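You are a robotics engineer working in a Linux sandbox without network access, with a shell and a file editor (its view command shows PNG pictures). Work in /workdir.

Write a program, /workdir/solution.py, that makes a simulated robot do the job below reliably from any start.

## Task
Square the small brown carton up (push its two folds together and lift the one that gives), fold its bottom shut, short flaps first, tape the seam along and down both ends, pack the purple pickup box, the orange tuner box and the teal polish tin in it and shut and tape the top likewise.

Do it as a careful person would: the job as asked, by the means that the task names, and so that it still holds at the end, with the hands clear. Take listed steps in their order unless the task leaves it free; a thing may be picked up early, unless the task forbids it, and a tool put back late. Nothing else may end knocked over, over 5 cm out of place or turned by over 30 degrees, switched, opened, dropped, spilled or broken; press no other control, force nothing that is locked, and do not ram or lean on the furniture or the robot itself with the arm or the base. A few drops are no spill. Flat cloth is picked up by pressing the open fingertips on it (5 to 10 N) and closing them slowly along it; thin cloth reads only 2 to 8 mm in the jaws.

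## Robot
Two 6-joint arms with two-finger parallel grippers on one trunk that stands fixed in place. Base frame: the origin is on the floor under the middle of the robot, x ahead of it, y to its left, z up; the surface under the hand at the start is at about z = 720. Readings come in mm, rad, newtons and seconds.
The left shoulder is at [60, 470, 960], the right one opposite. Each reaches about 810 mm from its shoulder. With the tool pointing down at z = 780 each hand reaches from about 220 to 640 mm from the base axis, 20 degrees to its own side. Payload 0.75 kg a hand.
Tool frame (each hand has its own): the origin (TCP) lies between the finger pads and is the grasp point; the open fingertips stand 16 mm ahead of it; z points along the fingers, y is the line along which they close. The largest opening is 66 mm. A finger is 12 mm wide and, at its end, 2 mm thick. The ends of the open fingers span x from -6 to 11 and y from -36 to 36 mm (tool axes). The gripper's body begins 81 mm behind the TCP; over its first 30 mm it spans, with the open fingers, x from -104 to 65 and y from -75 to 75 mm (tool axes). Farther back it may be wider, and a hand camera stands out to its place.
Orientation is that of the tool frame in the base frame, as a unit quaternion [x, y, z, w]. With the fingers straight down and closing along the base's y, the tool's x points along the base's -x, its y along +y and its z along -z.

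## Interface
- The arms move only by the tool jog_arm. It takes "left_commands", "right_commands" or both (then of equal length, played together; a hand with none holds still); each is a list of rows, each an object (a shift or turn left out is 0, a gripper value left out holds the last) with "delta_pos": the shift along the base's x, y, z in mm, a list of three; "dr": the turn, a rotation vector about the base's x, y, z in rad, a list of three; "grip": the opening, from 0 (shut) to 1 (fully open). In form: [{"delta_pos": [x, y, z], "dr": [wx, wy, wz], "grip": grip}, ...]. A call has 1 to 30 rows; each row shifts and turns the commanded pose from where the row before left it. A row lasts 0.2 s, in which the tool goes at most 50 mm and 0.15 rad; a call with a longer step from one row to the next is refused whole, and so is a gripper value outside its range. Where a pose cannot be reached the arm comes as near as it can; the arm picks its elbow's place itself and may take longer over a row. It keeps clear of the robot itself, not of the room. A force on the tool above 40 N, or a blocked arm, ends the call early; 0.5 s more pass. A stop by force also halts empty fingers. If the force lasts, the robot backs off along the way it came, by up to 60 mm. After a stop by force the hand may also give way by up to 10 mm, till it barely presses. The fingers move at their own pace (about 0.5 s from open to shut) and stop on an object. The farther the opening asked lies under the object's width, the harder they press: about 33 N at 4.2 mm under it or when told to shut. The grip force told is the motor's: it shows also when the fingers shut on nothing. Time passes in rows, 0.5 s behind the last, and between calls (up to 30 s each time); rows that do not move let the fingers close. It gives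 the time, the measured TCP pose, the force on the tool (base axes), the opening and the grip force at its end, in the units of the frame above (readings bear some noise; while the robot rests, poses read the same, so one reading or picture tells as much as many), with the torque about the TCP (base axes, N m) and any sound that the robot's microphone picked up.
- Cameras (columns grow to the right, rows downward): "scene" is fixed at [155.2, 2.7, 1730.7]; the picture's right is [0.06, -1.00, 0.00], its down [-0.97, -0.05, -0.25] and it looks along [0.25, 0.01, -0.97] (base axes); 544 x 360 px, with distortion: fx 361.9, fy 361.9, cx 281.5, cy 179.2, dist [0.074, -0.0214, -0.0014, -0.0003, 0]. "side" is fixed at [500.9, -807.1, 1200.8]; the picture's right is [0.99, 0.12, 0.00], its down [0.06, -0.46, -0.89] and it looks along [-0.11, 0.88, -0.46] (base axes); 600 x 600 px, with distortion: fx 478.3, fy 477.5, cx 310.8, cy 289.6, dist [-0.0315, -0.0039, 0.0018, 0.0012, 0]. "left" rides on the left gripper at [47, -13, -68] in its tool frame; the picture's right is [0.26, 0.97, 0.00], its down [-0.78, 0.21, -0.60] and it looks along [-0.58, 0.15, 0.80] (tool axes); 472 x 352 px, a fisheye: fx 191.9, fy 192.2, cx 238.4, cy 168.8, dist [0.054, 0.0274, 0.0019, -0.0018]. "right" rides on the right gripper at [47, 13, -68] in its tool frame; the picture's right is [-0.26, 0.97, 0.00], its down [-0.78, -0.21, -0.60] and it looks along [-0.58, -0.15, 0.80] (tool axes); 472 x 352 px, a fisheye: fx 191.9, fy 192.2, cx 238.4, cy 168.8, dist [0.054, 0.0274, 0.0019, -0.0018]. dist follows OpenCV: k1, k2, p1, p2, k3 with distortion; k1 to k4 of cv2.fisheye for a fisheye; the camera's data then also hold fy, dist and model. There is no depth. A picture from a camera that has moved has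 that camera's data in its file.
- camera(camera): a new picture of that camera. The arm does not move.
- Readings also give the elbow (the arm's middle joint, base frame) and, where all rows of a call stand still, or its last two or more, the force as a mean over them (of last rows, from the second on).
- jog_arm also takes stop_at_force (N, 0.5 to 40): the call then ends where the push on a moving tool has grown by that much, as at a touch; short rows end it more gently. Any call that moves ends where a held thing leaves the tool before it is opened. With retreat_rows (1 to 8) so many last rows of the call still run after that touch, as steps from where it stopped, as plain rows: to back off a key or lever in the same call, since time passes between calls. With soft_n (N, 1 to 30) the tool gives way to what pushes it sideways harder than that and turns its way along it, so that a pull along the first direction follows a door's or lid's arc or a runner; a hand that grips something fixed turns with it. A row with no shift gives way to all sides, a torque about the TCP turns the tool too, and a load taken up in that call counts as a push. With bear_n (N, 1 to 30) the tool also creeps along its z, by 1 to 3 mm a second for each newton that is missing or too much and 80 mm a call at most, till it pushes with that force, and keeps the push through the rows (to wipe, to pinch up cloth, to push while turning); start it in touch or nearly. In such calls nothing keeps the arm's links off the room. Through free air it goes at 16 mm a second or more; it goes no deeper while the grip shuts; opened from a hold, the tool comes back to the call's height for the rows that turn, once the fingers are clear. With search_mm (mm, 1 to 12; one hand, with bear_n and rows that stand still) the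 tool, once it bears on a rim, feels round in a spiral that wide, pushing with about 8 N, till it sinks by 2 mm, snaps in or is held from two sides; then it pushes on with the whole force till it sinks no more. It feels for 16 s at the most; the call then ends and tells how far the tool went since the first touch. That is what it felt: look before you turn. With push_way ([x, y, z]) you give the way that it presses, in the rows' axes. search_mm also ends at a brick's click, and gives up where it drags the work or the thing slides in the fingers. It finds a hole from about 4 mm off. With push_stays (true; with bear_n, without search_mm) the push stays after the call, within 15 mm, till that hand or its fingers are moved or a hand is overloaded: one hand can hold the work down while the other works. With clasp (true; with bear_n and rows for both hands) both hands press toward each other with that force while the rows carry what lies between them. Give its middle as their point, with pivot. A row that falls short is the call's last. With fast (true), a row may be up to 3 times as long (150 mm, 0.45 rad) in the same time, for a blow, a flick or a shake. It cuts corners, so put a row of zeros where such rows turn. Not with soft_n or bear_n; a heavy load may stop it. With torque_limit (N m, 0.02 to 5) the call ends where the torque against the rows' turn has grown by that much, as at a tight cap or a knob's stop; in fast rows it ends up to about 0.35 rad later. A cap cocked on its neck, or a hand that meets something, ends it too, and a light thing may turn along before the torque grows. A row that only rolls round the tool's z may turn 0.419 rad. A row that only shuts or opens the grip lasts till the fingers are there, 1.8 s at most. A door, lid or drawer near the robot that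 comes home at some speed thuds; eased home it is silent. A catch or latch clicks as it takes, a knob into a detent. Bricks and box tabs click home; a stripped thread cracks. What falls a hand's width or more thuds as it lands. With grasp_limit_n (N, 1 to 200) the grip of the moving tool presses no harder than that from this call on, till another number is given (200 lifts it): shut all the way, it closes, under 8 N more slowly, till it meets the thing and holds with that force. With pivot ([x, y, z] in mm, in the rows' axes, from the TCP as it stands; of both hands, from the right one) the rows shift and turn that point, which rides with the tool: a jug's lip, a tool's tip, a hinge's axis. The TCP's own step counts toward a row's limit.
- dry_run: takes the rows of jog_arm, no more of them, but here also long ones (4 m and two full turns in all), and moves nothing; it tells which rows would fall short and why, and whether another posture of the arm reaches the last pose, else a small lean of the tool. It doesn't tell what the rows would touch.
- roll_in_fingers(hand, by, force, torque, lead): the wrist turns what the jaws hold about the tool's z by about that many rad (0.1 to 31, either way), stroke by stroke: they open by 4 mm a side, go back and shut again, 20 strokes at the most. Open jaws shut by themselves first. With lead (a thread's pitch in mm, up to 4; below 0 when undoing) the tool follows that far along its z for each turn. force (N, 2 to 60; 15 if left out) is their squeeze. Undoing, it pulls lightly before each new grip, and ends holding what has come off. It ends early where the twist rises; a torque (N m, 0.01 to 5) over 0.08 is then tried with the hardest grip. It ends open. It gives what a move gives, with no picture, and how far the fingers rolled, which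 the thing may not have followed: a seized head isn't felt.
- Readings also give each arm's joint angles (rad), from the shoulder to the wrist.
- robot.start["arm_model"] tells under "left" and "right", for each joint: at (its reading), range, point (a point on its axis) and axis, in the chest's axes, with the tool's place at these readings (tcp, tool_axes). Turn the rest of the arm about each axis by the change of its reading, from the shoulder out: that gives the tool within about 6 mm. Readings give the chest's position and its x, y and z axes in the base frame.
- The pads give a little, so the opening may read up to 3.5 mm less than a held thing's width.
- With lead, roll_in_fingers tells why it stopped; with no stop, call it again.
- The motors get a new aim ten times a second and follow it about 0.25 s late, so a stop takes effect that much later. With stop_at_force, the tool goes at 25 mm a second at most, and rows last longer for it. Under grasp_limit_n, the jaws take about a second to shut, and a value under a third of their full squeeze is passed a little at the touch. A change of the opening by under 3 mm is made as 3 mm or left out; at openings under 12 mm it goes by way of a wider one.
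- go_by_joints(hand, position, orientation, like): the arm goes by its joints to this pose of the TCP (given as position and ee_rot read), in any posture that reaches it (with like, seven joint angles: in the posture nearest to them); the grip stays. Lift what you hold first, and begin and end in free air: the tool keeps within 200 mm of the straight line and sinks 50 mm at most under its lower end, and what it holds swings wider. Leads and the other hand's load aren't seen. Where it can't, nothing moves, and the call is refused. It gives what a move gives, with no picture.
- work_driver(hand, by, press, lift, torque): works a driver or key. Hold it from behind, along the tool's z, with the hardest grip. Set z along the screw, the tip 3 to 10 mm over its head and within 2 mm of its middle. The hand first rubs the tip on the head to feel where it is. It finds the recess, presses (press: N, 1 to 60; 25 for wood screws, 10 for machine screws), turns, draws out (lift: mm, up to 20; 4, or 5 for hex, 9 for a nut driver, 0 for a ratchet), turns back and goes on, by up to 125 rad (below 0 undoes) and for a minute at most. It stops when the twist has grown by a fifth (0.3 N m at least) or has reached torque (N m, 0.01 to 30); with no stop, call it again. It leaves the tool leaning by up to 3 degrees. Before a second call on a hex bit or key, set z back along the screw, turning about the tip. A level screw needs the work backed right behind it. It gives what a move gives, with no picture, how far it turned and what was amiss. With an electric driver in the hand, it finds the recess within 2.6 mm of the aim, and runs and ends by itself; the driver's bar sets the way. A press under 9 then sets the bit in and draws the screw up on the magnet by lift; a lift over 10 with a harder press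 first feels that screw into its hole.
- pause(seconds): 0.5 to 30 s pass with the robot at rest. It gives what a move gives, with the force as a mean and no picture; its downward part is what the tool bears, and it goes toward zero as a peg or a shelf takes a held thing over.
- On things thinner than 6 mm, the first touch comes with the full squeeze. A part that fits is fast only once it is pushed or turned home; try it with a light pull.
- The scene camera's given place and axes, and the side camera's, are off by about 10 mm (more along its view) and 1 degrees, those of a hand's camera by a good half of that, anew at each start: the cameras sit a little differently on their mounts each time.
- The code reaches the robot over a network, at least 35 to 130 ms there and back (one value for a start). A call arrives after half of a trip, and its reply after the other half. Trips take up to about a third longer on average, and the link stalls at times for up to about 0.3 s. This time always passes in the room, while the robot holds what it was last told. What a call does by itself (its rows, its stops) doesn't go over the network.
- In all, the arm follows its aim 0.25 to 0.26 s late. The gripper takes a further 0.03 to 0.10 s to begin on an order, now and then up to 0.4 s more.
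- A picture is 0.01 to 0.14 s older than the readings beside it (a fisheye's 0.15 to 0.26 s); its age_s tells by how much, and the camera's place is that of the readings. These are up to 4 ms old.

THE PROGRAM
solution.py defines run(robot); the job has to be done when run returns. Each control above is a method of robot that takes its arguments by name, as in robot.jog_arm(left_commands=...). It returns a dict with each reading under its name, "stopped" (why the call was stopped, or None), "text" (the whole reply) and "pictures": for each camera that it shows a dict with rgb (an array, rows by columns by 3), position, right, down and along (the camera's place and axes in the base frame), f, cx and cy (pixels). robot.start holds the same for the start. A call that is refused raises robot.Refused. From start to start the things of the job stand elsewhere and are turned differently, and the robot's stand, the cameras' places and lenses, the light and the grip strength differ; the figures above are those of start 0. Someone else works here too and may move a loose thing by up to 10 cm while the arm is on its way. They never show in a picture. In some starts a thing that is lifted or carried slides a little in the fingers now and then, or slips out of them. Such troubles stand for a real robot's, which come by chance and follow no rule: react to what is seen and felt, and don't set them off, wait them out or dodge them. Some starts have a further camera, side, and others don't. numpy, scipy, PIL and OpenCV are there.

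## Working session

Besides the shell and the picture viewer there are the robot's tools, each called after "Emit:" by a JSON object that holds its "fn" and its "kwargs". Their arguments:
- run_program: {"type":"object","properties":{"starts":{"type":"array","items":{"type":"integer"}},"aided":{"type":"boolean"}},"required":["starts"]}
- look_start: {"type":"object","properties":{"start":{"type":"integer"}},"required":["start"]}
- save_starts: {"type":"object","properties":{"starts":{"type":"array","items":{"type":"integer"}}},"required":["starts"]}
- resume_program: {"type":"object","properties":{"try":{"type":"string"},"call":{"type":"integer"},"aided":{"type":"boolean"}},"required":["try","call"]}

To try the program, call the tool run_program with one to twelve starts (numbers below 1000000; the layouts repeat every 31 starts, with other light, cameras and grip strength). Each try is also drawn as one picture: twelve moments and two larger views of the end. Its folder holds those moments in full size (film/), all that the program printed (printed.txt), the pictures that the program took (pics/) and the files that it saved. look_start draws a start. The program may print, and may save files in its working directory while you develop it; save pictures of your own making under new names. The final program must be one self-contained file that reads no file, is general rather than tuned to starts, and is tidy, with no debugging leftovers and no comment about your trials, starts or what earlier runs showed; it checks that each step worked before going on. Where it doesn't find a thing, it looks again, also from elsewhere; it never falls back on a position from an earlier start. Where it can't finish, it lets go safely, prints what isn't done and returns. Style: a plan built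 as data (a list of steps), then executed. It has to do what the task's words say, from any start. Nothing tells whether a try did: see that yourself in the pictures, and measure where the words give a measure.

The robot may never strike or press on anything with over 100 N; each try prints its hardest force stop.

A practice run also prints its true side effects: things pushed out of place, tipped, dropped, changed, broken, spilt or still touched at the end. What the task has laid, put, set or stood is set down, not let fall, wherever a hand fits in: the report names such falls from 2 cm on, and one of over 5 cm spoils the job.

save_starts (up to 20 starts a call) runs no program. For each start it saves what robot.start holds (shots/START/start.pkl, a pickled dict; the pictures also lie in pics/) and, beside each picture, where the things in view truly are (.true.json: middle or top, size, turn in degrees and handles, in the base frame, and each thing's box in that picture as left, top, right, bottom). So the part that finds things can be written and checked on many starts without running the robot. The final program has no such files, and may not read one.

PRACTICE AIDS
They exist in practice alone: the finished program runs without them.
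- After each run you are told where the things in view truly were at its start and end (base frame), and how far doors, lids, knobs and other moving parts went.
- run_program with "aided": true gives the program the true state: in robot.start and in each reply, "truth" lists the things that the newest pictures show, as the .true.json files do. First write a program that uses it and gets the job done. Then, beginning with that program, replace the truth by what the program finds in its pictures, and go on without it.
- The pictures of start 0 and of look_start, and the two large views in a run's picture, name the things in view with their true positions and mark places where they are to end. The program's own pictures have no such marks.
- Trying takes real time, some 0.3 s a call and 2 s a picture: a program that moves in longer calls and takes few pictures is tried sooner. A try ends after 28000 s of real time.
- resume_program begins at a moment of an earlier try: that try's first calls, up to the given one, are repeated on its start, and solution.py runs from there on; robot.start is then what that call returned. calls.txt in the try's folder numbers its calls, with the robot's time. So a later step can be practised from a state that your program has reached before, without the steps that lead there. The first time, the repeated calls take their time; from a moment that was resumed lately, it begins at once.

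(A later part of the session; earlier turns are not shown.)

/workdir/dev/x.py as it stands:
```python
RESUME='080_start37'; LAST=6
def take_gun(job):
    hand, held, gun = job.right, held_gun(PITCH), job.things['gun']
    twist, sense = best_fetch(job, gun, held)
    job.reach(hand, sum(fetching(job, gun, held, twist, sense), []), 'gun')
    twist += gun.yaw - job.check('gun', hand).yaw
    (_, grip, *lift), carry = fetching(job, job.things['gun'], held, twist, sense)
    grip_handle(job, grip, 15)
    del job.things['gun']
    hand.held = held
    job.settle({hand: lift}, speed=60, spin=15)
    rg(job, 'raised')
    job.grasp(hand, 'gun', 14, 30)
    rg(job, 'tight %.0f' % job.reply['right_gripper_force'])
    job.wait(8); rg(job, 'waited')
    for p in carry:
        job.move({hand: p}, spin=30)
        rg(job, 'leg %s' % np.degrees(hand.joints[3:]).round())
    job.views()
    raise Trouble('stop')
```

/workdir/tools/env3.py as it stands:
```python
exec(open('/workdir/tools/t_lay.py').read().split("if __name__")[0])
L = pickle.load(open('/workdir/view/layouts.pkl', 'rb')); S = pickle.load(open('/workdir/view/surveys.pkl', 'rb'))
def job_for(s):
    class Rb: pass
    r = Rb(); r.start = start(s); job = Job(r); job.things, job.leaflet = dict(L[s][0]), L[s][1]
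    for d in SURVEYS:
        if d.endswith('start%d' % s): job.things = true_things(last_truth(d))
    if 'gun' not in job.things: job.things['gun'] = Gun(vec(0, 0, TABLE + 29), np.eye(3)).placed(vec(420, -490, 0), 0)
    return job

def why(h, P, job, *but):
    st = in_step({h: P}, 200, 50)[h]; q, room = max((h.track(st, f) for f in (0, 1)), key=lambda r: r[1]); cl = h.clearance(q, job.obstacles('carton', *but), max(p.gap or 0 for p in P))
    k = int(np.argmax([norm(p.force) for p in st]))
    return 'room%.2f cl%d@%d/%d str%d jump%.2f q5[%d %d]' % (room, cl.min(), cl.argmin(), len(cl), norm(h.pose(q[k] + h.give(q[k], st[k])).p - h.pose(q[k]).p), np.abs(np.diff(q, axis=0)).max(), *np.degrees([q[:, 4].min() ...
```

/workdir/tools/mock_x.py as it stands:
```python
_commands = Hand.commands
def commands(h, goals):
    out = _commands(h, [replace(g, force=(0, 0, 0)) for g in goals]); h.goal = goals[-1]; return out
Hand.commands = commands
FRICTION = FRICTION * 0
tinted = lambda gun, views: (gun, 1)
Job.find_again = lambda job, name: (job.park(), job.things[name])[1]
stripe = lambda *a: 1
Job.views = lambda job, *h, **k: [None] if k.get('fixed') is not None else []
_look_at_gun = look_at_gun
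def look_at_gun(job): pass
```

```bash
cd /workdir && echo "RETRY=1; ATTEMPTS=3" > dev/x.py && ./mk.sh && wc -l src/*.py && ls runs | tail -8 && cat mk.sh && cat src/y_plan.py && cat src/z_dev.py
```

```text
    90 src/a_geometry.py
   355 src/b_arm.py
   260 src/c_vision.py
   250 src/d_things.py
   220 src/e_sight.py
   210 src/f_job.py
   256 src/g_square.py
   161 src/h_flaps.py
   297 src/i_tape.py
   222 src/j_pack.py
    72 src/y_plan.py
   132 src/z_dev.py
  2525 total
079_start43
080_start33
080_start35
080_start37
080_start41
080_start43
080_start44
081_start37
#!/bin/bash
cd /workdir; cat src/[a-z]_*.py dev/x.py > solution.py; python3 -m py_compile solution.py


# ---------------------------------------------------------------------------------------------------------------------
# The plan
# ---------------------------------------------------------------------------------------------------------------------
ATTEMPTS = 4
PLAN = [
    ('look round and calibrate', survey),
    ('square the carton up', square_up),
    ('stand it on end', stand_up),
    ('fold the short bottom flaps', fold_short_flaps),
    ('fold the long bottom flaps', fold_long_flaps),
    ('tape the bottom', tape),
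    ('leave the gun where it was', straighten_gun),
    ('turn the carton over', turn_over),
    ('pack the purple box', pack, 'purple box'),
    ('pack the orange box', pack, 'orange box'),
    ('pack the tin', pack, 'tin'),
    ('fold the short top flaps', fold_short_flaps),
    ('fold the long top flaps', fold_long_flaps),
    ('tape the top', tape),
    ('leave the gun where it was', straighten_gun),
]


def let_go_safely(job):
    """Put down what the hands hold, and draw them back the way their fingers point."""
    job.release(*job.hands)
    for hand in sorted(job.hands, key=lambda hand: bool(hand.held)):
        name = hand.holds
        if hand.held and hand.gap < 10:
            job.things[name] = hand.held.carried(hand.at).laid()
            job.let_go(hand, JAWS)
        elif name == 'gun' and hand.held:
            job.shift({hand: Z * max(0, job.carton.middle[2] + 110 - hand.at.point(hand.held.point(*Gun.ROLLER))[2])}, speed=60)
            put_gun_back(job)
        elif hand.held:
            high = max(hand.at.p[2], TABLE + 255)
            job.move({hand: [replace(pose, p=at_height(pose.p, high)) for pose in (hand.at, hand.source)]}, speed=100)
            set_down(job, hand, name, hand.source, JAWS)
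        elif name:
            job.let_go(hand, 52)
        if hand.clearance(hand.joints[None], job.obstacles())[0] < 25:
            job.move({hand: [hand.goal.back(60), hand.goal.back(60) + Z * 50]}, speed=60)
        job.park(hand)


def find_carton(job):
    """Find the carton again, however far it stands open or its upper flaps are folded."""
    carton = job.carton
    job.see('carton', carton, *([carton.sheared(shear) for shear in (2, 30, 55, 80)] if carton.lying else
                                [carton.bent(long, short, long, short) for long, short in ((0, 0), (0, 54), (52, 87), (90, 90))]))


def attempt(job, what, do, *arguments):
    """Do a step, and after any trouble look afresh and try again. False if it cannot be done."""
    for number in range(ATTEMPTS):
        try:
            if number and 'carton' in job.things:
                find_carton(job)
            do(job, *arguments)
            return True
        except (Trouble, job.robot.Refused) as trouble:
            print(f'{what}: {trouble}')
            job.noted_trouble(trouble)
        for _ in range(3):
            try:
                let_go_safely(job)
                break
            except (Trouble, job.robot.Refused) as trouble:
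                print(f'letting go: {trouble}')
    return False


# ===== development harness =====
import builtins, glob, io, os, pickle, time, traceback
np.set_printoptions(precision=1, suppress=True, linewidth=200)
def log(*a):
    t = ' '.join(str(np.round(x, 1)) if isinstance(x, (float, np.floating)) else str(x) for x in a)
    t = re.sub(r'\s+', ' ', t).replace('[ ', '[').replace(' ]', ']'); t = re.sub(r'\.([\] ])', r'\1', t).replace('-0 ', '0 ').replace('-0]', '0]')
    with open('log.txt', 'a') as f: builtins.print(SPY.n, t, file=f)
print = log
class _P(pickle.Pickler):
    def persistent_id(s, o):
        if isinstance(o, Spy): return 'robot'
        if isinstance(o, type) and globals().get(o.__name__) is o: return o.__name__
class _U(pickle.Unpickler):
    def persistent_load(s, i): return globals().get('SPY') if i == 'robot' else globals()[i]
def dumps(o): f = io.BytesIO(); _P(f).dump(o); return f.getvalue()
def loads(b): return _U(io.BytesIO(b)).load()
class Spy:
    def __init__(s, robot): s.r, s.n, s.truth, s.start, s.Refused, s.job, s.shots = robot, 0, {}, robot.start, robot.Refused, None, []; s.take(robot.start)
    def take(s, r):
        for t in r.get('truth') or []:
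            k = t['name'].replace('small brown ', ''); old = s.truth.get(k)
            if old and 'centre' in t and not k.startswith(('carton', 'red')) and norm(vec(*t['centre']) - old['centre']) > 12 and not any(h.holds for h in s.job.hands): s.moved = getattr(s, 'moved', []) + [(s.n, k)]
            s.truth[k] = dict(t, n=s.n)
    def __getattr__(s, name):
        if name not in ('jog_arm', 'camera', 'pause', 'go_by_joints'): raise AttributeError(name)
        def call(**k):
            try: r = getattr(s.r, name)(**k)
            except s.Refused as e: s.n += 1; log('  REFUSED', name, str(e)[:150]); raise
            s.n += 1; s.take(r)
            extra = [l for l in r['text'].split('\n') if l and not l.startswith(('clock', 'left_', 'right_', 'chest', 'left joints', 'right joints', 'stops so far', 'stopped in'))]
            if name != 'camera' and (extra or r['stopped'] and 'as was asked' not in r['stopped']): log('  !', (r['stopped'] or '')[:110], ' '.join(extra)[:160])
            if name == 'camera' and s.job:
                pickle.dump((r['pictures'][k['camera']], s.truth, dumps(s.job.hands)), open('s%04d_%s.pkl' % (s.n, k['camera']), 'wb'))
            return r
        return call
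NAMES = {'carton': 'carton', 'board': 'order board', 'purple box': 'purple pickup box', 'orange box': 'orange tuner box', 'tin': 'teal polish tin', 'gun': 'red tape gun'}
def true_carton(T, shear=90, still=False):
    ALL = T
    T = {k[7:]: t for k, t in T.items() if k.startswith('carton ') and 'pivot' in t}
    n = max(t.get('n', 0) for t in T.values()); T = {k: t for k, t in T.items() if t.get('n', 0) == n or still}
    th = [180 - t['now'] if k == 'back wall' else t['now'] for k, t in T.items() if k.endswith('wall')]
    m = Carton(vec(0, 0, 0), np.eye(3), th[0] if th else shear, np.zeros((2, 4))); A, B = [], []; g = m.slant; o = np.cross(g, Z)
    for k, t in T.items():
        w = k.split()
        if w[1] == 'wall': p, ax = m.at(*{'right': (1, -1), 'back': (1, 1), 'left': (-1, 1)}[w[0]]), Z
        else:
            e = 1 if w[1] == 'bottom' else -1; m.bends[(e + 1) // 2, ['front', 'right', 'back', 'left'].index(w[0])] = t['now']
            p, ax = {'front': (m.at(0, -1, e * 50.5) - Y * 1.7, -X), 'back': (m.at(0, 1, e * 50.5) + Y * 1.7, X), 'right': (m.at(1, 0, e * 47) + o * 1.7, -g), 'left': (m.at(-1, 0, e * 47) - o * 1.7, g)}[w[0]]; ax = ax * e
        A += [p - ax * 30, p + ax * 30]; B += [vec(*t['pivot']) - vec(*t['axis']) * 30, vec(*t['pivot']) + vec(*t['axis']) * 30]
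    A, B = np.array(A), np.array(B)
    if np.linalg.svd(A - A.mean(0))[1][1] < 10: return true_carton(ALL, shear, True) if not still else m
    R = Rotation.align_vectors(B - B.mean(0), A - A.mean(0))[0].as_matrix()
    if abs(R[2, 2]) > 0.7 and R[:, 0] @ heading(-55) < 0: return Carton(B.mean(0) - R @ A.mean(0), R * (-1, -1, 1), m.shear, np.roll(m.bends, 2, 1))
    return Carton(B.mean(0) - R @ A.mean(0), R, m.shear, m.bends)
def true_things(t):
    out = {'carton': true_carton(t, still=True)}
    for k, o in {**goods(), 'board': Block(vec(0, 0, TABLE + 4.5), np.eye(3), vec(150, 290, 9), 'any'), 'gun': Gun(vec(0, 0, TABLE + 29), np.eye(3))}.items():
        if NAMES[k] in t: out[k] = o.placed(vec(*t[NAMES[k]]['centre']), t[NAMES[k]]['yaw'])
    return out

def gauge(job, p=None):
    if not hasattr(job, 'shift0'):
        T = true_things(SPY.truth); ks = [k for k in ('carton', 'board') if k in T]; job.shift0 = np.mean([(job.things[k].middle - T[k].middle) * (1, 1, 0) for k in ks[:1]], 0)
    return job.shift0
def truth_of(job, name):
    if name == 'carton': t = true_carton(SPY.truth, job.carton.shear)
    else:
        T = SPY.truth[NAMES[name]]; t = job.things[name].placed(vec(*T['centre']), T['yaw']); t.middle[2] = T['centre'][2]; t.tilt = T['tilt']
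    t.middle = t.middle + getattr(job, 'shift0', 0); return t
def told(c):
    tip = np.degrees(np.arccos(np.abs(c.axes[2]).max()))
    return 'C%s d%.0f%s th%.0f%s' % (c.middle.round().astype(int), c.yaw, ' tip%.0f' % tip if tip > 1.5 else '', c.shear, ''.join(' %s%s' % (n, b.round().astype(int)) for n, b in zip('TB', c.bends) if np.abs(b).max() > 2.5 and b.min() < 87))
def sh(job, tag='', *hands):
    log(tag, *['%s e%s f%s%s' % (h.name[0], (h.at.p - h.goal.p).round(), h.force.round(), ' o%.0f' % h.gap if h.gap < 65 else '') for h in hands], told(truth_of(job, 'carton')) if SPY.truth else '')
def rs(job, tag):
    if not SPY.truth: return
    c = truth_of(job, 'carton'); way = unit(at_height(job.carton.axes[:, 0], 0)); F = np.array([way, Z]); o = []
    P = [c.at(a, b) for a in (-1, 1) for b in (-1, 1)]; pair = max((P[0], P[3]), (P[1], P[2]), key=lambda p: norm(p[0] - p[1]) * (1 if c.shear < 90 else -1)); pair = sorted(pair, key=lambda p: p @ way)
    for h, p in zip(job.hands, pair): o += [h.name[0], 'tip%s e%s f%s' % ((F @ (h.at.point(TIP_HIGH) - p)).round(), (F @ h.miss).round(), (F @ h.force).round())]
    log(tag, *o, 'z', np.sort([p[2] - TABLE for p in P])[:2].round(), 'near %.0f' % (pair[0][2] - TABLE), 'th%.0f' % c.shear, 'x%.0f' % (job.left.miss @ np.cross(Z, way)))
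def gun_true(t, guess):
    from scipy.optimize import least_squares
    c = vec(*t['centre']); hv = vec(*t['handles'][0]) - c
    def res(r):
        R = guess @ rotation(r); u = R[:, 0]
        return np.r_[R @ vec(-93.8, -18.2, 0) - hv, np.degrees(np.arccos(np.clip(R[2, 2], -1, 1))) - t['tilt'], 2 * np.hypot(u[0], u[1]) * wrap(azimuth(u) - t['yaw']), (np.abs(R[2]) @ vec(307, 125, 58) - np.diff(t['foot_top_z'])) / 2, r / 100]
    return Gun(c, guess @ rotation(least_squares(res, np.zeros(3)).x))
def true_gun(job):
    h = job.right; g = gun_true(SPY.truth['red tape gun'], (h.held.carried(h.at) if h.held else job.things.get('gun', job.gun_home)).axes); return replace(g, middle=g.middle + job.shift0)
def rg(job, tag):
    if not SPY.truth: return log(tag)
    h = job.right; g = true_gun(job); c = truth_of(job, 'carton'); T = -at_height(c.axes[:, 0], 0); F = np.array([T, np.cross(T, Z), Z]); r = F @ (g.point(*Gun.ROLLER) - c.middle - Z * 52.3); G = g.within(h.at)
    e = turn_between(held_gun(PITCH).axes, G.axes) @ G.axes
    log(re.sub(r'\.\d+|,', '', str(tag)), 'R%s L%.0f t%.0f y%.0f' % (r.round(), np.degrees(np.arctan2(-g.axes[:, 0] @ T, -g.axes[2, 0])), np.degrees(g.axes[2, 2]), np.degrees(g.axes[:, 2] @ T)), 'in', (G.point(*Gun.GRIP) @ G.axes).round(), e.round(), 'e%s f%s o%.0f' % ((F @ h.miss).round(), (F @ h.force).round(), h.gap), 'C%s d%.0f' % (c.middle[:2].round(), c.yaw), c.bends[c.upper_end, ::2].round() if c.bends[c.upper_end, ::2].min() < 88 else '')
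def ri(job, tag, h, name):
    if not SPY.truth: return log(tag)
    t = SPY.truth[NAMES[name]]; c = truth_of(job, 'carton'); m = vec(*t['centre']) + job.shift0; F = turn(Z, c.yaw)
    log(tag, h.name[0], 'e%s f%s o%.0f' % (h.miss.round(), h.force.round(), h.gap), 'in', (h.at.R.T @ (m - h.at.p)).round(), 'C', ((m - c.middle) @ F).round()[:2], 'z', t['foot_top_z'], 'tilt', t['tilt'], 'dy%.0f' % wrap(t['yaw'] - azimuth(h.at.R[:, 1]) + 90, 180), 'C%s d%.0f' % (c.middle[:2].round(), c.yaw), '' if t['n'] == SPY.n else 'old')
def noted(job, name, found, result):
    if not SPY.truth or name != 'carton' and NAMES[name] not in SPY.truth: return log('  look', name, 'm%.2f n%d' % (result.match, result.count), told(found) if name == 'carton' else found.middle.round())
    if not hasattr(job, 'shift0'): return
    if name == 'gun' and job.right.held:
        t = true_gun(job); return log('  look gun m%.2f n%d' % (result.match, result.count), 'roller err', ((found.point(*Gun.ROLLER) - t.point(*Gun.ROLLER)) @ t.axes).round(), (turn_between(t.axes, found.axes) @ t.axes).round())
    t = truth_of(job, name); e = np.r_[(found.middle - t.middle)[:2], 0 if name == 'tin' else wrap(found.yaw - t.yaw, 180)]
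    log('  look', name[:6], 'm%.2f n%d' % (result.match, result.count), 'err', e.round(), *(('th%.0f' % (found.shear - t.shear), '' if t.lying else (found.bends - t.bends)[t.upper_end].round(), told(t)) if name == 'carton' else ()))
Job.noted = noted
def noted_trouble(job, e):
    log('TROUBLE', [(f.name, f.lineno) for f in traceback.extract_tb(e.__traceback__)[1:5]], getattr(SPY, 'moved', '')); job.views(*job.hands); sh(job, '', *job.hands)
Job.noted_trouble = noted_trouble
def run(robot):
    global SPY
    SPY = Spy(robot); job = SPY.job = Job(SPY); first = 0; marks = {}
    for f in glob.glob('/workdir/runs/%s/marks.pkl' % globals().get('RESUME', 'none')):
        for n, (k, blob, truth) in pickle.load(open(f, 'rb')).items():
            old = loads(blob)
            if abs(old.reply['clock'] - robot.start['clock']) < 3 and all(norm(h.reading.p - g.reading.p) < 1 for h, g in zip(old.hands, job.hands)) and n:
                SPY.n, first, SPY.job, SPY.truth = n, k, old, {**truth, **{k: dict(t, n=n) for k, t in SPY.truth.items()}}; marks = {m: v for m, v in pickle.load(open(f, 'rb')).items() if m <= n}; log('resumed', f, k)
    job = SPY.job
    try:
        for k, (what, do, *arguments) in list(enumerate(PLAN))[first:globals().get('LAST')]:
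            job.reply = {key: v for key, v in job.reply.items() if key != 'pictures'}; marks[SPY.n] = (k, dumps(job), dict(SPY.truth)); pickle.dump(marks, open('marks.pkl', 'wb'))
            t0 = time.process_time(); log('==', k, what, 't%d' % job.reply['clock'])
            if not globals().get('RETRY'): do(job, *arguments)
            elif not attempt(job, what, do, *arguments): raise Trouble('gave up')
            if k == 0 and SPY.truth:
                T = true_things(SPY.truth); gauge(job); log('  gauge', job.shift0, *[n[0] + str(np.r_[(t.middle - T[n].middle - job.shift0)[:2], 0 if n == 'tin' else wrap(t.yaw - T[n].yaw, 180)].round()) for n, t in job.things.items() if n in T])
        job.reply = {key: v for key, v in job.reply.items() if key != 'pictures'}; marks[SPY.n] = (k + 1, dumps(job), dict(SPY.truth)); pickle.dump(marks, open('marks.pkl', 'wb'))
        log('== end t%d cpu%d' % (job.reply['clock'], time.process_time()), getattr(SPY, 'moved', ''))
    except Exception as e:
        log('FAILED', repr(e) if isinstance(e, Trouble) else traceback.format_exc()[-500:], [(f.name, f.lineno) for f in traceback.extract_tb(e.__traceback__)[2:5]], getattr(SPY, 'moved', '')); job.views(*job.hands); sh(job, '', *job.hands)
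```

```bash
cd /workdir && cat src/i_tape.py
```

```text
# ---------------------------------------------------------------------------------------------------------------------
# Taping. The gun runs from the right end to the left one, held from the near side.
# ---------------------------------------------------------------------------------------------------------------------
TAPING = (388, -148, -49)
PITCH, STEEP, SEAT = 40, 67, -4.5
ON_TOP, ON_END = 11.5, LONG / 2 + CARD + 12

# Stages of the roller: along the seam, above the flaps, the gun's lean ahead, the push ahead and down, and how far it
# is aimed to the far side to make up for the gun's twisting in the jaws.
READY = [(-190, 50, -10), (-150, 22, -15), (-140, -56, -15)]
FIRST_END = [(-ON_END, -56, -15, 4, 0, 2), (-ON_END, -56, -15, 8, 0, 5), (-ON_END, -4, -15, 8, 0, 9)]
FIRST_CORNER = [(-ON_END, -4, -14, 0, 0, 2), (-135, 24, -14)]
FIRST_HALF = [(-60, ON_TOP, 0, 1, 5, 7), (-12, ON_TOP, 0, 1, 5, 7), (-12, ON_TOP, 0, 0, 5, 7)]
SECOND_HALF = [(40, ON_TOP, 10, 1, 6, 8), (70, ON_TOP, 28, 2, 6, 9), (88, ON_TOP, 45, 1, 6, 11), (108, ON_TOP, 53, 1, 6, 12)]
SECOND_CORNER = [(120, 13, 53, 0, 1, 12), (144, 8, 53, 0, 0, 12)]
SECOND_END = [(ON_END, -16, 54, -4, 0, 16), (ON_END, -16, 54, -8, 0, 20), (ON_END, -35, 54, -8, 1, 24), (ON_END, -62, 48, -8, 1, 26)]
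CUT = [(ON_END, -62, 41, -7, 0, 25), (ON_END, -61, 34, -7, 0, 25), (ON_END + 3, -60, 26, -6, 0, 23)]
AWAY = [(160, -50, 25, 0, 0, 9), (160, 60, 20)]


def held_gun(pitch):
    """The gun in the tool's axes, pitched so far toward the fingertips."""
    axes = np.column_stack([vec(cosd(pitch), 0, sind(pitch)), -Y, vec(sind(pitch), 0, -cosd(pitch))])
    return Gun(-axes @ Gun.GRIP, axes)


def twisted(held, R, force):
    """The held gun as it prises the jaws apart under its weight and a push of the roller."""
    moment = np.cross(held.point(*Gun.ROLL), R.T @ -Z * held.weight) + np.cross(held.point(*Gun.ROLLER), R.T @ -force)
    angle = np.sign(moment[2]) * np.interp(abs(moment[2]), (0, 300, 600, 1100, 2000), (0, 1.5, 8, 15, 18))
    return held.moved(np.r_[np.zeros(3), held.axes[2] * angle - Y * abs(angle) / 6])


def rolling(carton, held, along, height, lean, ahead=0, down=0, aside=0):
    travel = -carton.axes[:, 0]
    u, w = -Z * cosd(lean) - travel * sind(lean), Z * sind(lean) - travel * cosd(lean)
    axes, force = np.column_stack([u, w, np.cross(u, w)]), travel * ahead - Z * down
    gun = twisted(held, axes @ held.axes.T, force)
    point = carton.middle + Z * (LONG_HINGE + CARD / 2 + height) + travel * along + np.cross(travel, Z) * aside
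    return Pose.touching(point, axes @ gun.axes.T, gun.point(*Gun.ROLLER), None, force)


def lifting(gun, pitch, twist, draw=0):
    """The hand's way down to the handle, and up with it while the roller's end stays on the table, drawn so far back."""
    def raised(steep):
        axes = flat @ turn(Y, steep)
        shift = (flat - axes) @ vec(199, 0, -21) - flat[:, 0] * np.interp(steep, (0, 24), (0, draw))
        return Pose(gun.point(*Gun.GRIP) + shift, axes @ held_gun(min(steep, pitch)).axes.T)

    flat = turn(Z, twist) @ gun.axes
    return [replace(raised(0) + Z * 110, gap=52), *map(raised, (0, 12, 24, 36, 46, 56, STEEP))]


def carrying(low, ready, held, sense):
    """From the gun's home to the carton, keeping it so steep that it does not pivot in the fingers."""
    before, after = (azimuth(pose.R @ held.axes[:, 2]) for pose in (low, ready))
    whole, hub = (after - before) % 360 - 360 * (sense < 0), ready.p - vec(0, 70, 0)
    start = low + Z * 80
    return [replace(start.turned(Z, whole * share, start.p), p=start.p + (hub - start.p) * (share, share, share ** 0.5))
            for share in np.linspace(0, 1, 7)] + [ready]


def fetching(job, gun, held, twist, draw, sense):
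    lift = lifting(gun, 90 - np.degrees(np.arccos(held.axes[2, 0])), twist, draw)
    return lift, carrying(lift[-1], rolling(job.carton, held, *READY[0]), held, sense)


def best_fetch(job, gun, held, limit=16):
    """The twist of the hand against the handle, how far it draws the gun back, and the sense in which the wrist then rolls."""
    def cost(choice):
        path = sum(fetching(job, gun, held, *choice), [])
        room = job.right.track(in_step({job.right: path}, 200, 50)[job.right], False)[1]
        return lack(room, 0.09) + abs(choice[0]) / 30 + choice[1] / 300

    return min(product(range(-limit, limit + 1, 2), (0, 30, 60, 90), (1, -1)), key=cost)


def holding_down(carton, along, aside, stance, gap):
    """The left hand's way onto the shut flaps, so far along the seam and toward the far side."""
    travel = -carton.axes[:, 0]
    point = carton.middle + Z * (LONG_HINGE + CARD / 2) + travel * along + np.cross(travel, Z) * aside
    pose = Pose.touching(point, aim(carton.yaw + stance[0], *stance[1:]), TIP_LOW, gap)
    return [pose + Z * (25 if aside else 62), replace(pose, force=-Z * 6), replace(pose, force=-Z * 18)]


def grip_handle(job, grip, force):
    """Grasp the lying gun. If someone else has moved it, it now belongs where it lies."""
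    if job.gun_left and norm(job.things['gun'].middle - job.gun_left.middle) > 25:
        job.gun_home = job.things['gun']
    job.gun_left = None
    job.settle({job.right: grip + Z * 8}, speed=70)
    job.feel(job.right, grip + -Z * 5)
    job.move({job.right: grip}, speed=20)
    job.grasp(job.right, 'gun', 14, 30, force)


def take_gun(job):
    """Lift the handle in a light grip till the gun has its pitch, then hold it fast and bring it to the carton."""
    hand, held, gun = job.right, held_gun(PITCH), job.things['gun']
    twist, draw, sense = best_fetch(job, gun, held)
    job.reach(hand, sum(fetching(job, gun, held, twist, draw, sense), []), 'gun')
    twist += gun.yaw - job.check('gun', hand, fixed=()).yaw
    (_, grip, *lift), carry = fetching(job, job.things['gun'], held, twist, draw, sense)
    grip_handle(job, grip, 15)
    rg(job, 'grasped %s %s/%s' % (twist, sense, draw))
    del job.things['gun']
    hand.held = held
    job.settle({hand: lift}, speed=60, spin=15)
    rg(job, 'raised')
    job.grasp(hand, 'gun', 14, 30)
    job.move({hand: carry}, spin=30)
    rg(job, 'ready')


def put_gun_back(job):
    hand, travel = job.right, -job.carton.axes[:, 0]
    (above, flat, *lift, raised), carry = fetching(job, job.gun_home, hand.held, *best_fetch(job, job.gun_home, hand.held, 20))
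    over = carry[-1] + travel * ((hand.goal.point(hand.held.point(*Gun.ROLLER)) - carry[-1].point()) @ travel)
    nearest = min(range(len(carry)), key=lambda k: norm(turn_between(carry[k].R, hand.goal.R)))
    way = [over + Z * 35, carry[-1] + Z * 35] * (nearest >= len(carry) - 2) + carry[nearest::-1]
    job.move({hand: [*way, raised + Z * 10]}, spin=30)
    job.settle({hand: raised + Z * 3}, speed=30)
    rg(job, 'over home')
    job.grip({hand: 0}, grasp_limit_n=15)
    job.move({hand: lift[::-1]}, speed=50, spin=14)
    hand.held = None
    job.settle({hand: flat + Z * 3}, speed=25)
    rg(job, 'down')
    job.let_go(hand, 52)
    job.things['gun'] = job.gun_home
    job.move({hand: above}, speed=90)


def slide_gun(job, goal):
    """Take the lying gun by its handle and slide it to the goal, turned as nearly like it as the wrist allows."""
    def sliding(gun, twists):
        return [*lifting(gun, 0, twists[0])[:2], lifting(goal, 0, twists[1])[1]]

    hand, gun = job.right, job.things['gun']
    twists = min(product(range(-16, 17, 8), repeat=2),
                 key=lambda twists: job.effort({hand: sliding(gun, twists)}, 'gun') + np.abs(twists).sum() / 50)
    job.reach(hand, sliding(gun, twists), 'gun')
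    _, grip, end = sliding(job.check('gun', hand, fixed=()), twists)
    grip_handle(job, grip, 200)
    job.settle({hand: end}, speed=40, spin=12)
    rg(job, 'slid')
    job.let_go(hand, 52)
    job.things['gun'] = goal
    job.shift({hand: Z * 110}, speed=90)
    job.find_again('gun')


def straighten_gun(job):
    """Slide the gun to where it was taken from, if it has come down elsewhere."""
    for _ in range(3):
        gun, home = job.things['gun'], job.gun_home
        if norm(gun.middle - home.middle) < 34 and abs(wrap(gun.yaw - home.yaw)) < 24:
            job.gun_left = gun
            return
        slide_gun(job, home)
    raise Trouble('the gun does not slide into its place')


def look_at_gun(job, seat=0):
    """See how far the gun has slid and pitched in the right hand. Across the handle the jaws seat it."""
    hand, views = job.right, job.views(job.left, fixed=['scene'])
    views[1].leave_out(job.carton.faces()[:4].reshape(-1, 3), 2)
    (slid, _, sunk, pitched, _), share = tinted(twisted(hand.held, hand.at.R, np.zeros(3)).carried(hand.at), views)
    if share < 0.5:
        raise Trouble('the gun does not sit in the hand as it should')
    hand.held = hand.held.moved([slid, seat, sunk, 0, pitched, 0])
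    job.noted('gun', twisted(hand.held, hand.at.R, np.zeros(3)).carried(hand.at), Fit(0, share, 0, 0, 0))


def hold_down(job, along, aside, stances, gap, stages):
    """Press the left fingers on the flaps, clear of the right hand and the gun at the stages."""
    left, right = job.hands
    busy = right.track([rolling(job.carton, right.held, *stage) for stage in stages], False)[0]
    boxes = job.obstacles('carton') + [box for q in busy for box in right.boxes(q)]
    stance = min(stances, key=lambda stance: round(strain(left, holding_down(job.carton, along, aside, stance, gap), boxes)[0], 1))
    job.reach(left, holding_down(job.carton, along, aside, stance, gap), 'carton')
    above, *press = holding_down(job.carton if aside else job.check('carton', left), along, aside, stance, gap)
    job.settle({left: above})
    job.move({left: press}, speed=35)
    sh(job, 'held %s' % (stance,), left)
    job.things['carton'] = job.carton.bent(90, 90, 90, 90)


def roll(job, stages, speed=30, move=Job.move):
    for stage in stages:
        move(job, {job.right: rolling(job.carton, job.right.held, *stage)}, speed=speed, spin=14)
        rg(job, stage)
        if abs(job.right.miss @ job.carton.axes[:, 0]) > 34:
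            raise Trouble('the roller is not where it should be on the carton')


def roll_on(job, stages):
    """Roll, and listen for the tape coming off the roll."""
    job.sounds = ''
    roll(job, stages)
    if 'rip' not in job.sounds:
        raise Trouble('the tape does not take hold')


def land_on_top(job):
    """Set the roller down just beyond the first edge; farther on, if it drops off the edge."""
    for along in (-85, -72, -60):
        roll(job, [(along, 24, -6, 0, 0, 2)], move=Job.settle)
        roll(job, [(along, ON_TOP, -6, 0, 5, 2)])
        if job.right.miss[2] > -3:
            return
        roll(job, FIRST_CORNER[-1:])
    raise Trouble('the roller does not come to rest on the flaps')


def land_on_end(job):
    """Bring the roller against the second end just under the edge; lower, if it rides up. The stages from there on."""
    for height in (-16, -25, -34):
        roll(job, [(144, height, 53, 0, 0, 12)], move=Job.settle)
        stages = [(stage[0], min(stage[1], height), *stage[2:]) for stage in SECOND_END]
        roll(job, [(ON_END - 4, height, 54, 0, 0, 14), (ON_END, height, 54, -3, 0, 16)])
        if job.right.miss @ job.carton.axes[:, 0] < 12:
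            return stages
        roll(job, SECOND_CORNER)
    raise Trouble('the roller does not come to rest on the end')


def tape_first_half(job):
    hold_down(job, 40, 0, [(0, 42), (0, 38), (0, 47)], JAWS, FIRST_HALF[-1:])
    roll(job, READY[1:2], 80, Job.settle)
    job.check('carton', job.left)
    look_at_gun(job, SEAT)
    roll(job, READY[2:], 60, Job.settle)
    roll_on(job, FIRST_END)
    roll(job, FIRST_CORNER)
    look_at_gun(job)
    land_on_top(job)
    roll_on(job, FIRST_HALF)


def tape_second_half(job):
    left = job.left
    job.release(left)
    job.shift({left: Z * 30 - job.carton.axes[:, 0] * 25}, speed=60)
    job.shift({left: np.cross(Z, job.carton.axes[:, 0]) * 110}, speed=90)
    hold_down(job, 10, 53, product((-45, -55, -35), (54, 48, 60), (-45, 0)), 0, FIRST_HALF[-1:] + SECOND_HALF + CUT[:1])
    roll_on(job, SECOND_HALF)
    roll(job, SECOND_CORNER)
    roll_on(job, land_on_end(job))
    roll(job, CUT)
    roll(job, AWAY, 70)
    job.release(left)
    job.shift({left: Z * 60})
    job.park(left)


def stripe(view, start, end, across):
    """The share of the way from start to end on which a band of strong colour stands out from the card beside it."""
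    offsets = np.arange(-62, 63, 2.0)
    pixels = view.camera.pixel(np.linspace(start, end, 12)[:, None] + offsets[:, None] * across)
    strength = sample(view.redness + view.yellowness, pixels)
    contrast = max((np.median(strength[:, abs(offsets - middle) < 16], 1) - np.median(strength[:, abs(offsets - middle) > 32], 1)
                    for middle in range(-16, 17, 4)), key=np.mean)
    log('  stripe', view.name, (contrast * 100).round())
    return np.mean(contrast > 0.15)


def taped(job):
    """Whether the flaps stay flat, and tape shows along the seam and down both ends."""
    carton = job.carton
    if min(carton.bends[carton.upper_end, [FRONT, BACK]]) < 78:
        return False
    top, along, across = carton.middle + Z * LONG_HINGE, carton.axes[:, 0], np.cross(Z, carton.axes[:, 0])
    shares = [stripe(job.views(fixed=['scene'])[0], top - along * 96, top + along * 96, across)]
    for hand in job.hands:
        job.reach(hand, [replace(from_end(carton, hand, (0, 48), -90, 70, 30), gap=JAWS)])
        edge = top - along * hand.side * (LONG / 2 + CARD)
        shares.append(stripe(job.views(hand, fixed=())[0], edge - Z * 8, edge - Z * 44, across))
    job.park()
    return min(shares) > 0.8


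def tape(job):
    if taped(job):
        return
    bring(job, *TAPING)
    job.find_again('gun')
    take_gun(job)
    tape_first_half(job)
    tape_second_half(job)
    put_gun_back(job)
    job.find_again('gun')
    job.see('carton', job.carton, job.carton.bent(52, 87, 52, 87))
    if not taped(job):
        raise Trouble('the tape does not hold the seam and both ends')
```

```bash
cd /workdir && cat tools/mock.py; cat tools/first.sh; cat tools/tape.sh
```

```text
"""Kinematic smoke test of the whole plan, without vision: mock.py [-v] [-a step] starts..."""
exec(open('/workdir/tools/env3.py').read())
import traceback
V = '-v' in sys.argv
FIRST, LAST = int(os.environ.get('A', 1)), int(os.environ.get('B', 99))
_b, _t = standing_carton(*WORK, BOTTOM), standing_carton(*WORK, TOP)
STATES = {3: _b.sheared(76), 4: _b.bent(0, 60, 0, 60), 5: _b.bent(52, 87, 52, 87).moved([8, 5, -8]), 6: standing_carton(*TAPING, BOTTOM).bent(90, 90, 90, 90), 7: standing_carton(*TAPING, BOTTOM).bent(90, 90, 90, 90), 8: standing_carton(*TURNING, TOP), 11: _t, 13: _t.bent(52, 87, 52, 87)}
def log(*a):
    if V: print('   ', *a)
def sh(job, tag='', *h): log(tag)
rg = ri = rs = sh
class Mock:
    class Refused(Exception): pass
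    def __init__(s, r):
        s.start = r; s.H = {n: Hand(n) for n in ('left', 'right')}; s.t = 0; s.n = 0; s.worst = (99, ''); s.what = ''
        for h in s.H.values(): h.read(r); h.cmd = h.pose(h.joints)
    def line(s): return [f.lineno for f in traceback.extract_stack() if re.search('/src/[g-y]', f.filename)][-1:].__repr__()
    def reply(s):
        s.n += 1; o = {'text': '', 'stopped': None, 'clock': s.t}
        for n, h in s.H.items(): o.update({n + '_position': h.cmd.p, n + '_ee_rot': Rotation.from_matrix(h.cmd.R).as_quat(), n + '_joint angles': np.insert(h.joints, 2, 0), n + '_ft_force': np.zeros(3), n + '_opening': h.gap})
        return o
    def jog_arm(s, **k):
        rows = {n: k[n + '_commands'] for n in s.H if n + '_commands' in k}
        for i in range(len(next(iter(rows.values())))):
            s.t += 0.2
            for n in rows:
                h, row = s.H[n], rows[n][i]; assert norm(vec(*row['delta_pos'])) <= 50 and norm(vec(*row['dr'])) <= 0.15 and len(rows[n]) <= 30
                h.cmd = Pose(h.cmd.p + row['delta_pos'], rotation(np.degrees(row['dr'])) @ h.cmd.R); q = h.joints_near(h.cmd, h.joints)
                bad = norm(h.pose(q).p - h.cmd.p) > 1 or (q < LOWEST).any() or (q > HIGHEST).any()
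                if bad or np.abs(q - h.joints).max() > 0.9: s.faults.add((s.what, n, 'LIMIT' if bad else 'jump', s.line()))
                h.joints = q; h.gap = row.get('grip', h.gap / JAWS) * JAWS
        s.t += 0.6; return s.reply()
    def pause(s, seconds): s.t += seconds; return s.reply()
    def go_by_joints(s, hand, position, orientation, like):
        h = s.H[hand]; h.joints = np.delete(like, 2); h.cmd = h.pose(h.joints); s.t += 3; return s.reply()
_move = Rig.move
def move(job, goals, speed=150, spin=35, **o):
    rows = in_step({h: [h.goal, *(p if isinstance(p, list) else [p])] for h, p in goals.items()}, 150, 35); q = {h: h.joints for h in job.hands}; M = job.robot
    for i in range(len(next(iter(rows.values())))):
        for h in rows: q[h] = h.joints_near(rows[h][i], q[h])
        for h in rows:
            gap = rows[h][i].gap if rows[h][i].gap is not None else h.gap
            for k, boxes in (('plate', []), ('hands', job.other(h).boxes(q[job.other(h)])[2:]), ('things', job.obstacles('carton', 'board', *getattr(job, 'exempt', ())))):
                c = h.clearance(q[h][None], boxes, gap)[0]
                if c < 3: key = (M.what, h.name[0], k, M.line()); M.near[key] = min(M.near.get(key, 9), int(c)); break
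    return _move(job, goals, speed, spin, **o)
Rig.move = move
Job.views = lambda job, *h, **k: []
def look(job, name, views, guesses=(), *a, **k):
    if guesses: job.things[name] = guesses[0]
    return True
Job.look = look
def touch(job, hand, way, expected, *a, **k): job.shift({hand: way * expected}); hand.halt(); return True
Job.touch = touch
def grasp(job, hand, what, least, most, force=200): job.grip({hand: (least + most) / 2}); hand.holds = what
Job.grasp = grasp
if os.path.exists('/workdir/tools/mock_x.py'): exec(open('/workdir/tools/mock_x.py').read())
for s in [int(a) for a in sys.argv[1:] if a.isdigit()] or range(31):
    job = job_for(s); job.robot = M = Mock(job.robot.start); M.faults = set(); M.near = {}; job.gun_home = job.things['gun']; t0 = time.time(); ts = []
    try:
        job.park()
        if FIRST > 1: job.things['carton'] = STATES[FIRST]
        for what, do, *a in PLAN[FIRST:LAST]:
            M.what = str(PLAN.index((what, do, *a))); log('==', what); do(job, *a); ts.append(int(M.t))
    except Trouble as e: print(s, 'TROUBLE', what, e, [(f.name, f.lineno) for f in traceback.extract_tb(e.__traceback__)[1:4]])
    print(s, '|', ts[-1:],  *sorted(M.faults, key=str), *['%s:%d' % (' '.join(k), v) for k, v in M.near.items()])
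#!/bin/bash
# for each start of the newest run (or run $1): the last step reached and the first troubles
cd /workdir; N=${1:-$(ls runs | tail -1 | cut -d_ -f1)}
for R in runs/${N}_*; do echo "# $R: $(grep -E '^[0-9]+ == ' $R/log.txt | tail -1 | cut -c1-90)"; grep -E -m${M:-4} -B${B:-0} "TROUBLE|REFUSED|thud|Traceback|^[0-9]+ (letting|[a-z ]+: )" $R/log.txt | grep -v "^--" | cut -c1-${W:-200}; done
#!/bin/bash
# compact account of the k-th taping pass of a run: tape.sh DIR [k]
cd /workdir; awk -v k=${2:-1} '/grasped/{n++} n==k' runs/$1/log.txt | awk '/\(-140 -56/{p=1} p{print} /\(160 -50|TROUBLE/{if(p)exit}' | grep -vE "held|look" | sed -E 's/^[0-9]+ +//; s/ C\[.*//; s/ in \[[^]]*\] \[[^]]*\]//; s/! heard: //; s/\((-?[0-9]+ -?[0-9]+)[^)]*\)/\1/; s/ t-?[0-9]+ y-?[0-9]+//; s/ R\[/[/; s/ L-?[0-9]+//; s/ f\[(-?[0-9]+) -?[0-9]+ (-?[0-9]+)\]/f\1,\2/; s/ o22//; s/ e\[/e[/; s/rip, /r/g; s/rip/r/' | paste -sd'|' | cut -c1-${W:-1500}
awk -v k=${2:-1} '/grasped/{n++} n==k' runs/$1/log.txt | grep -E "stripe|roller err" | head -4 | sed -E 's/^[0-9]+ +//; s/stripe //' | paste -sd'|'
```

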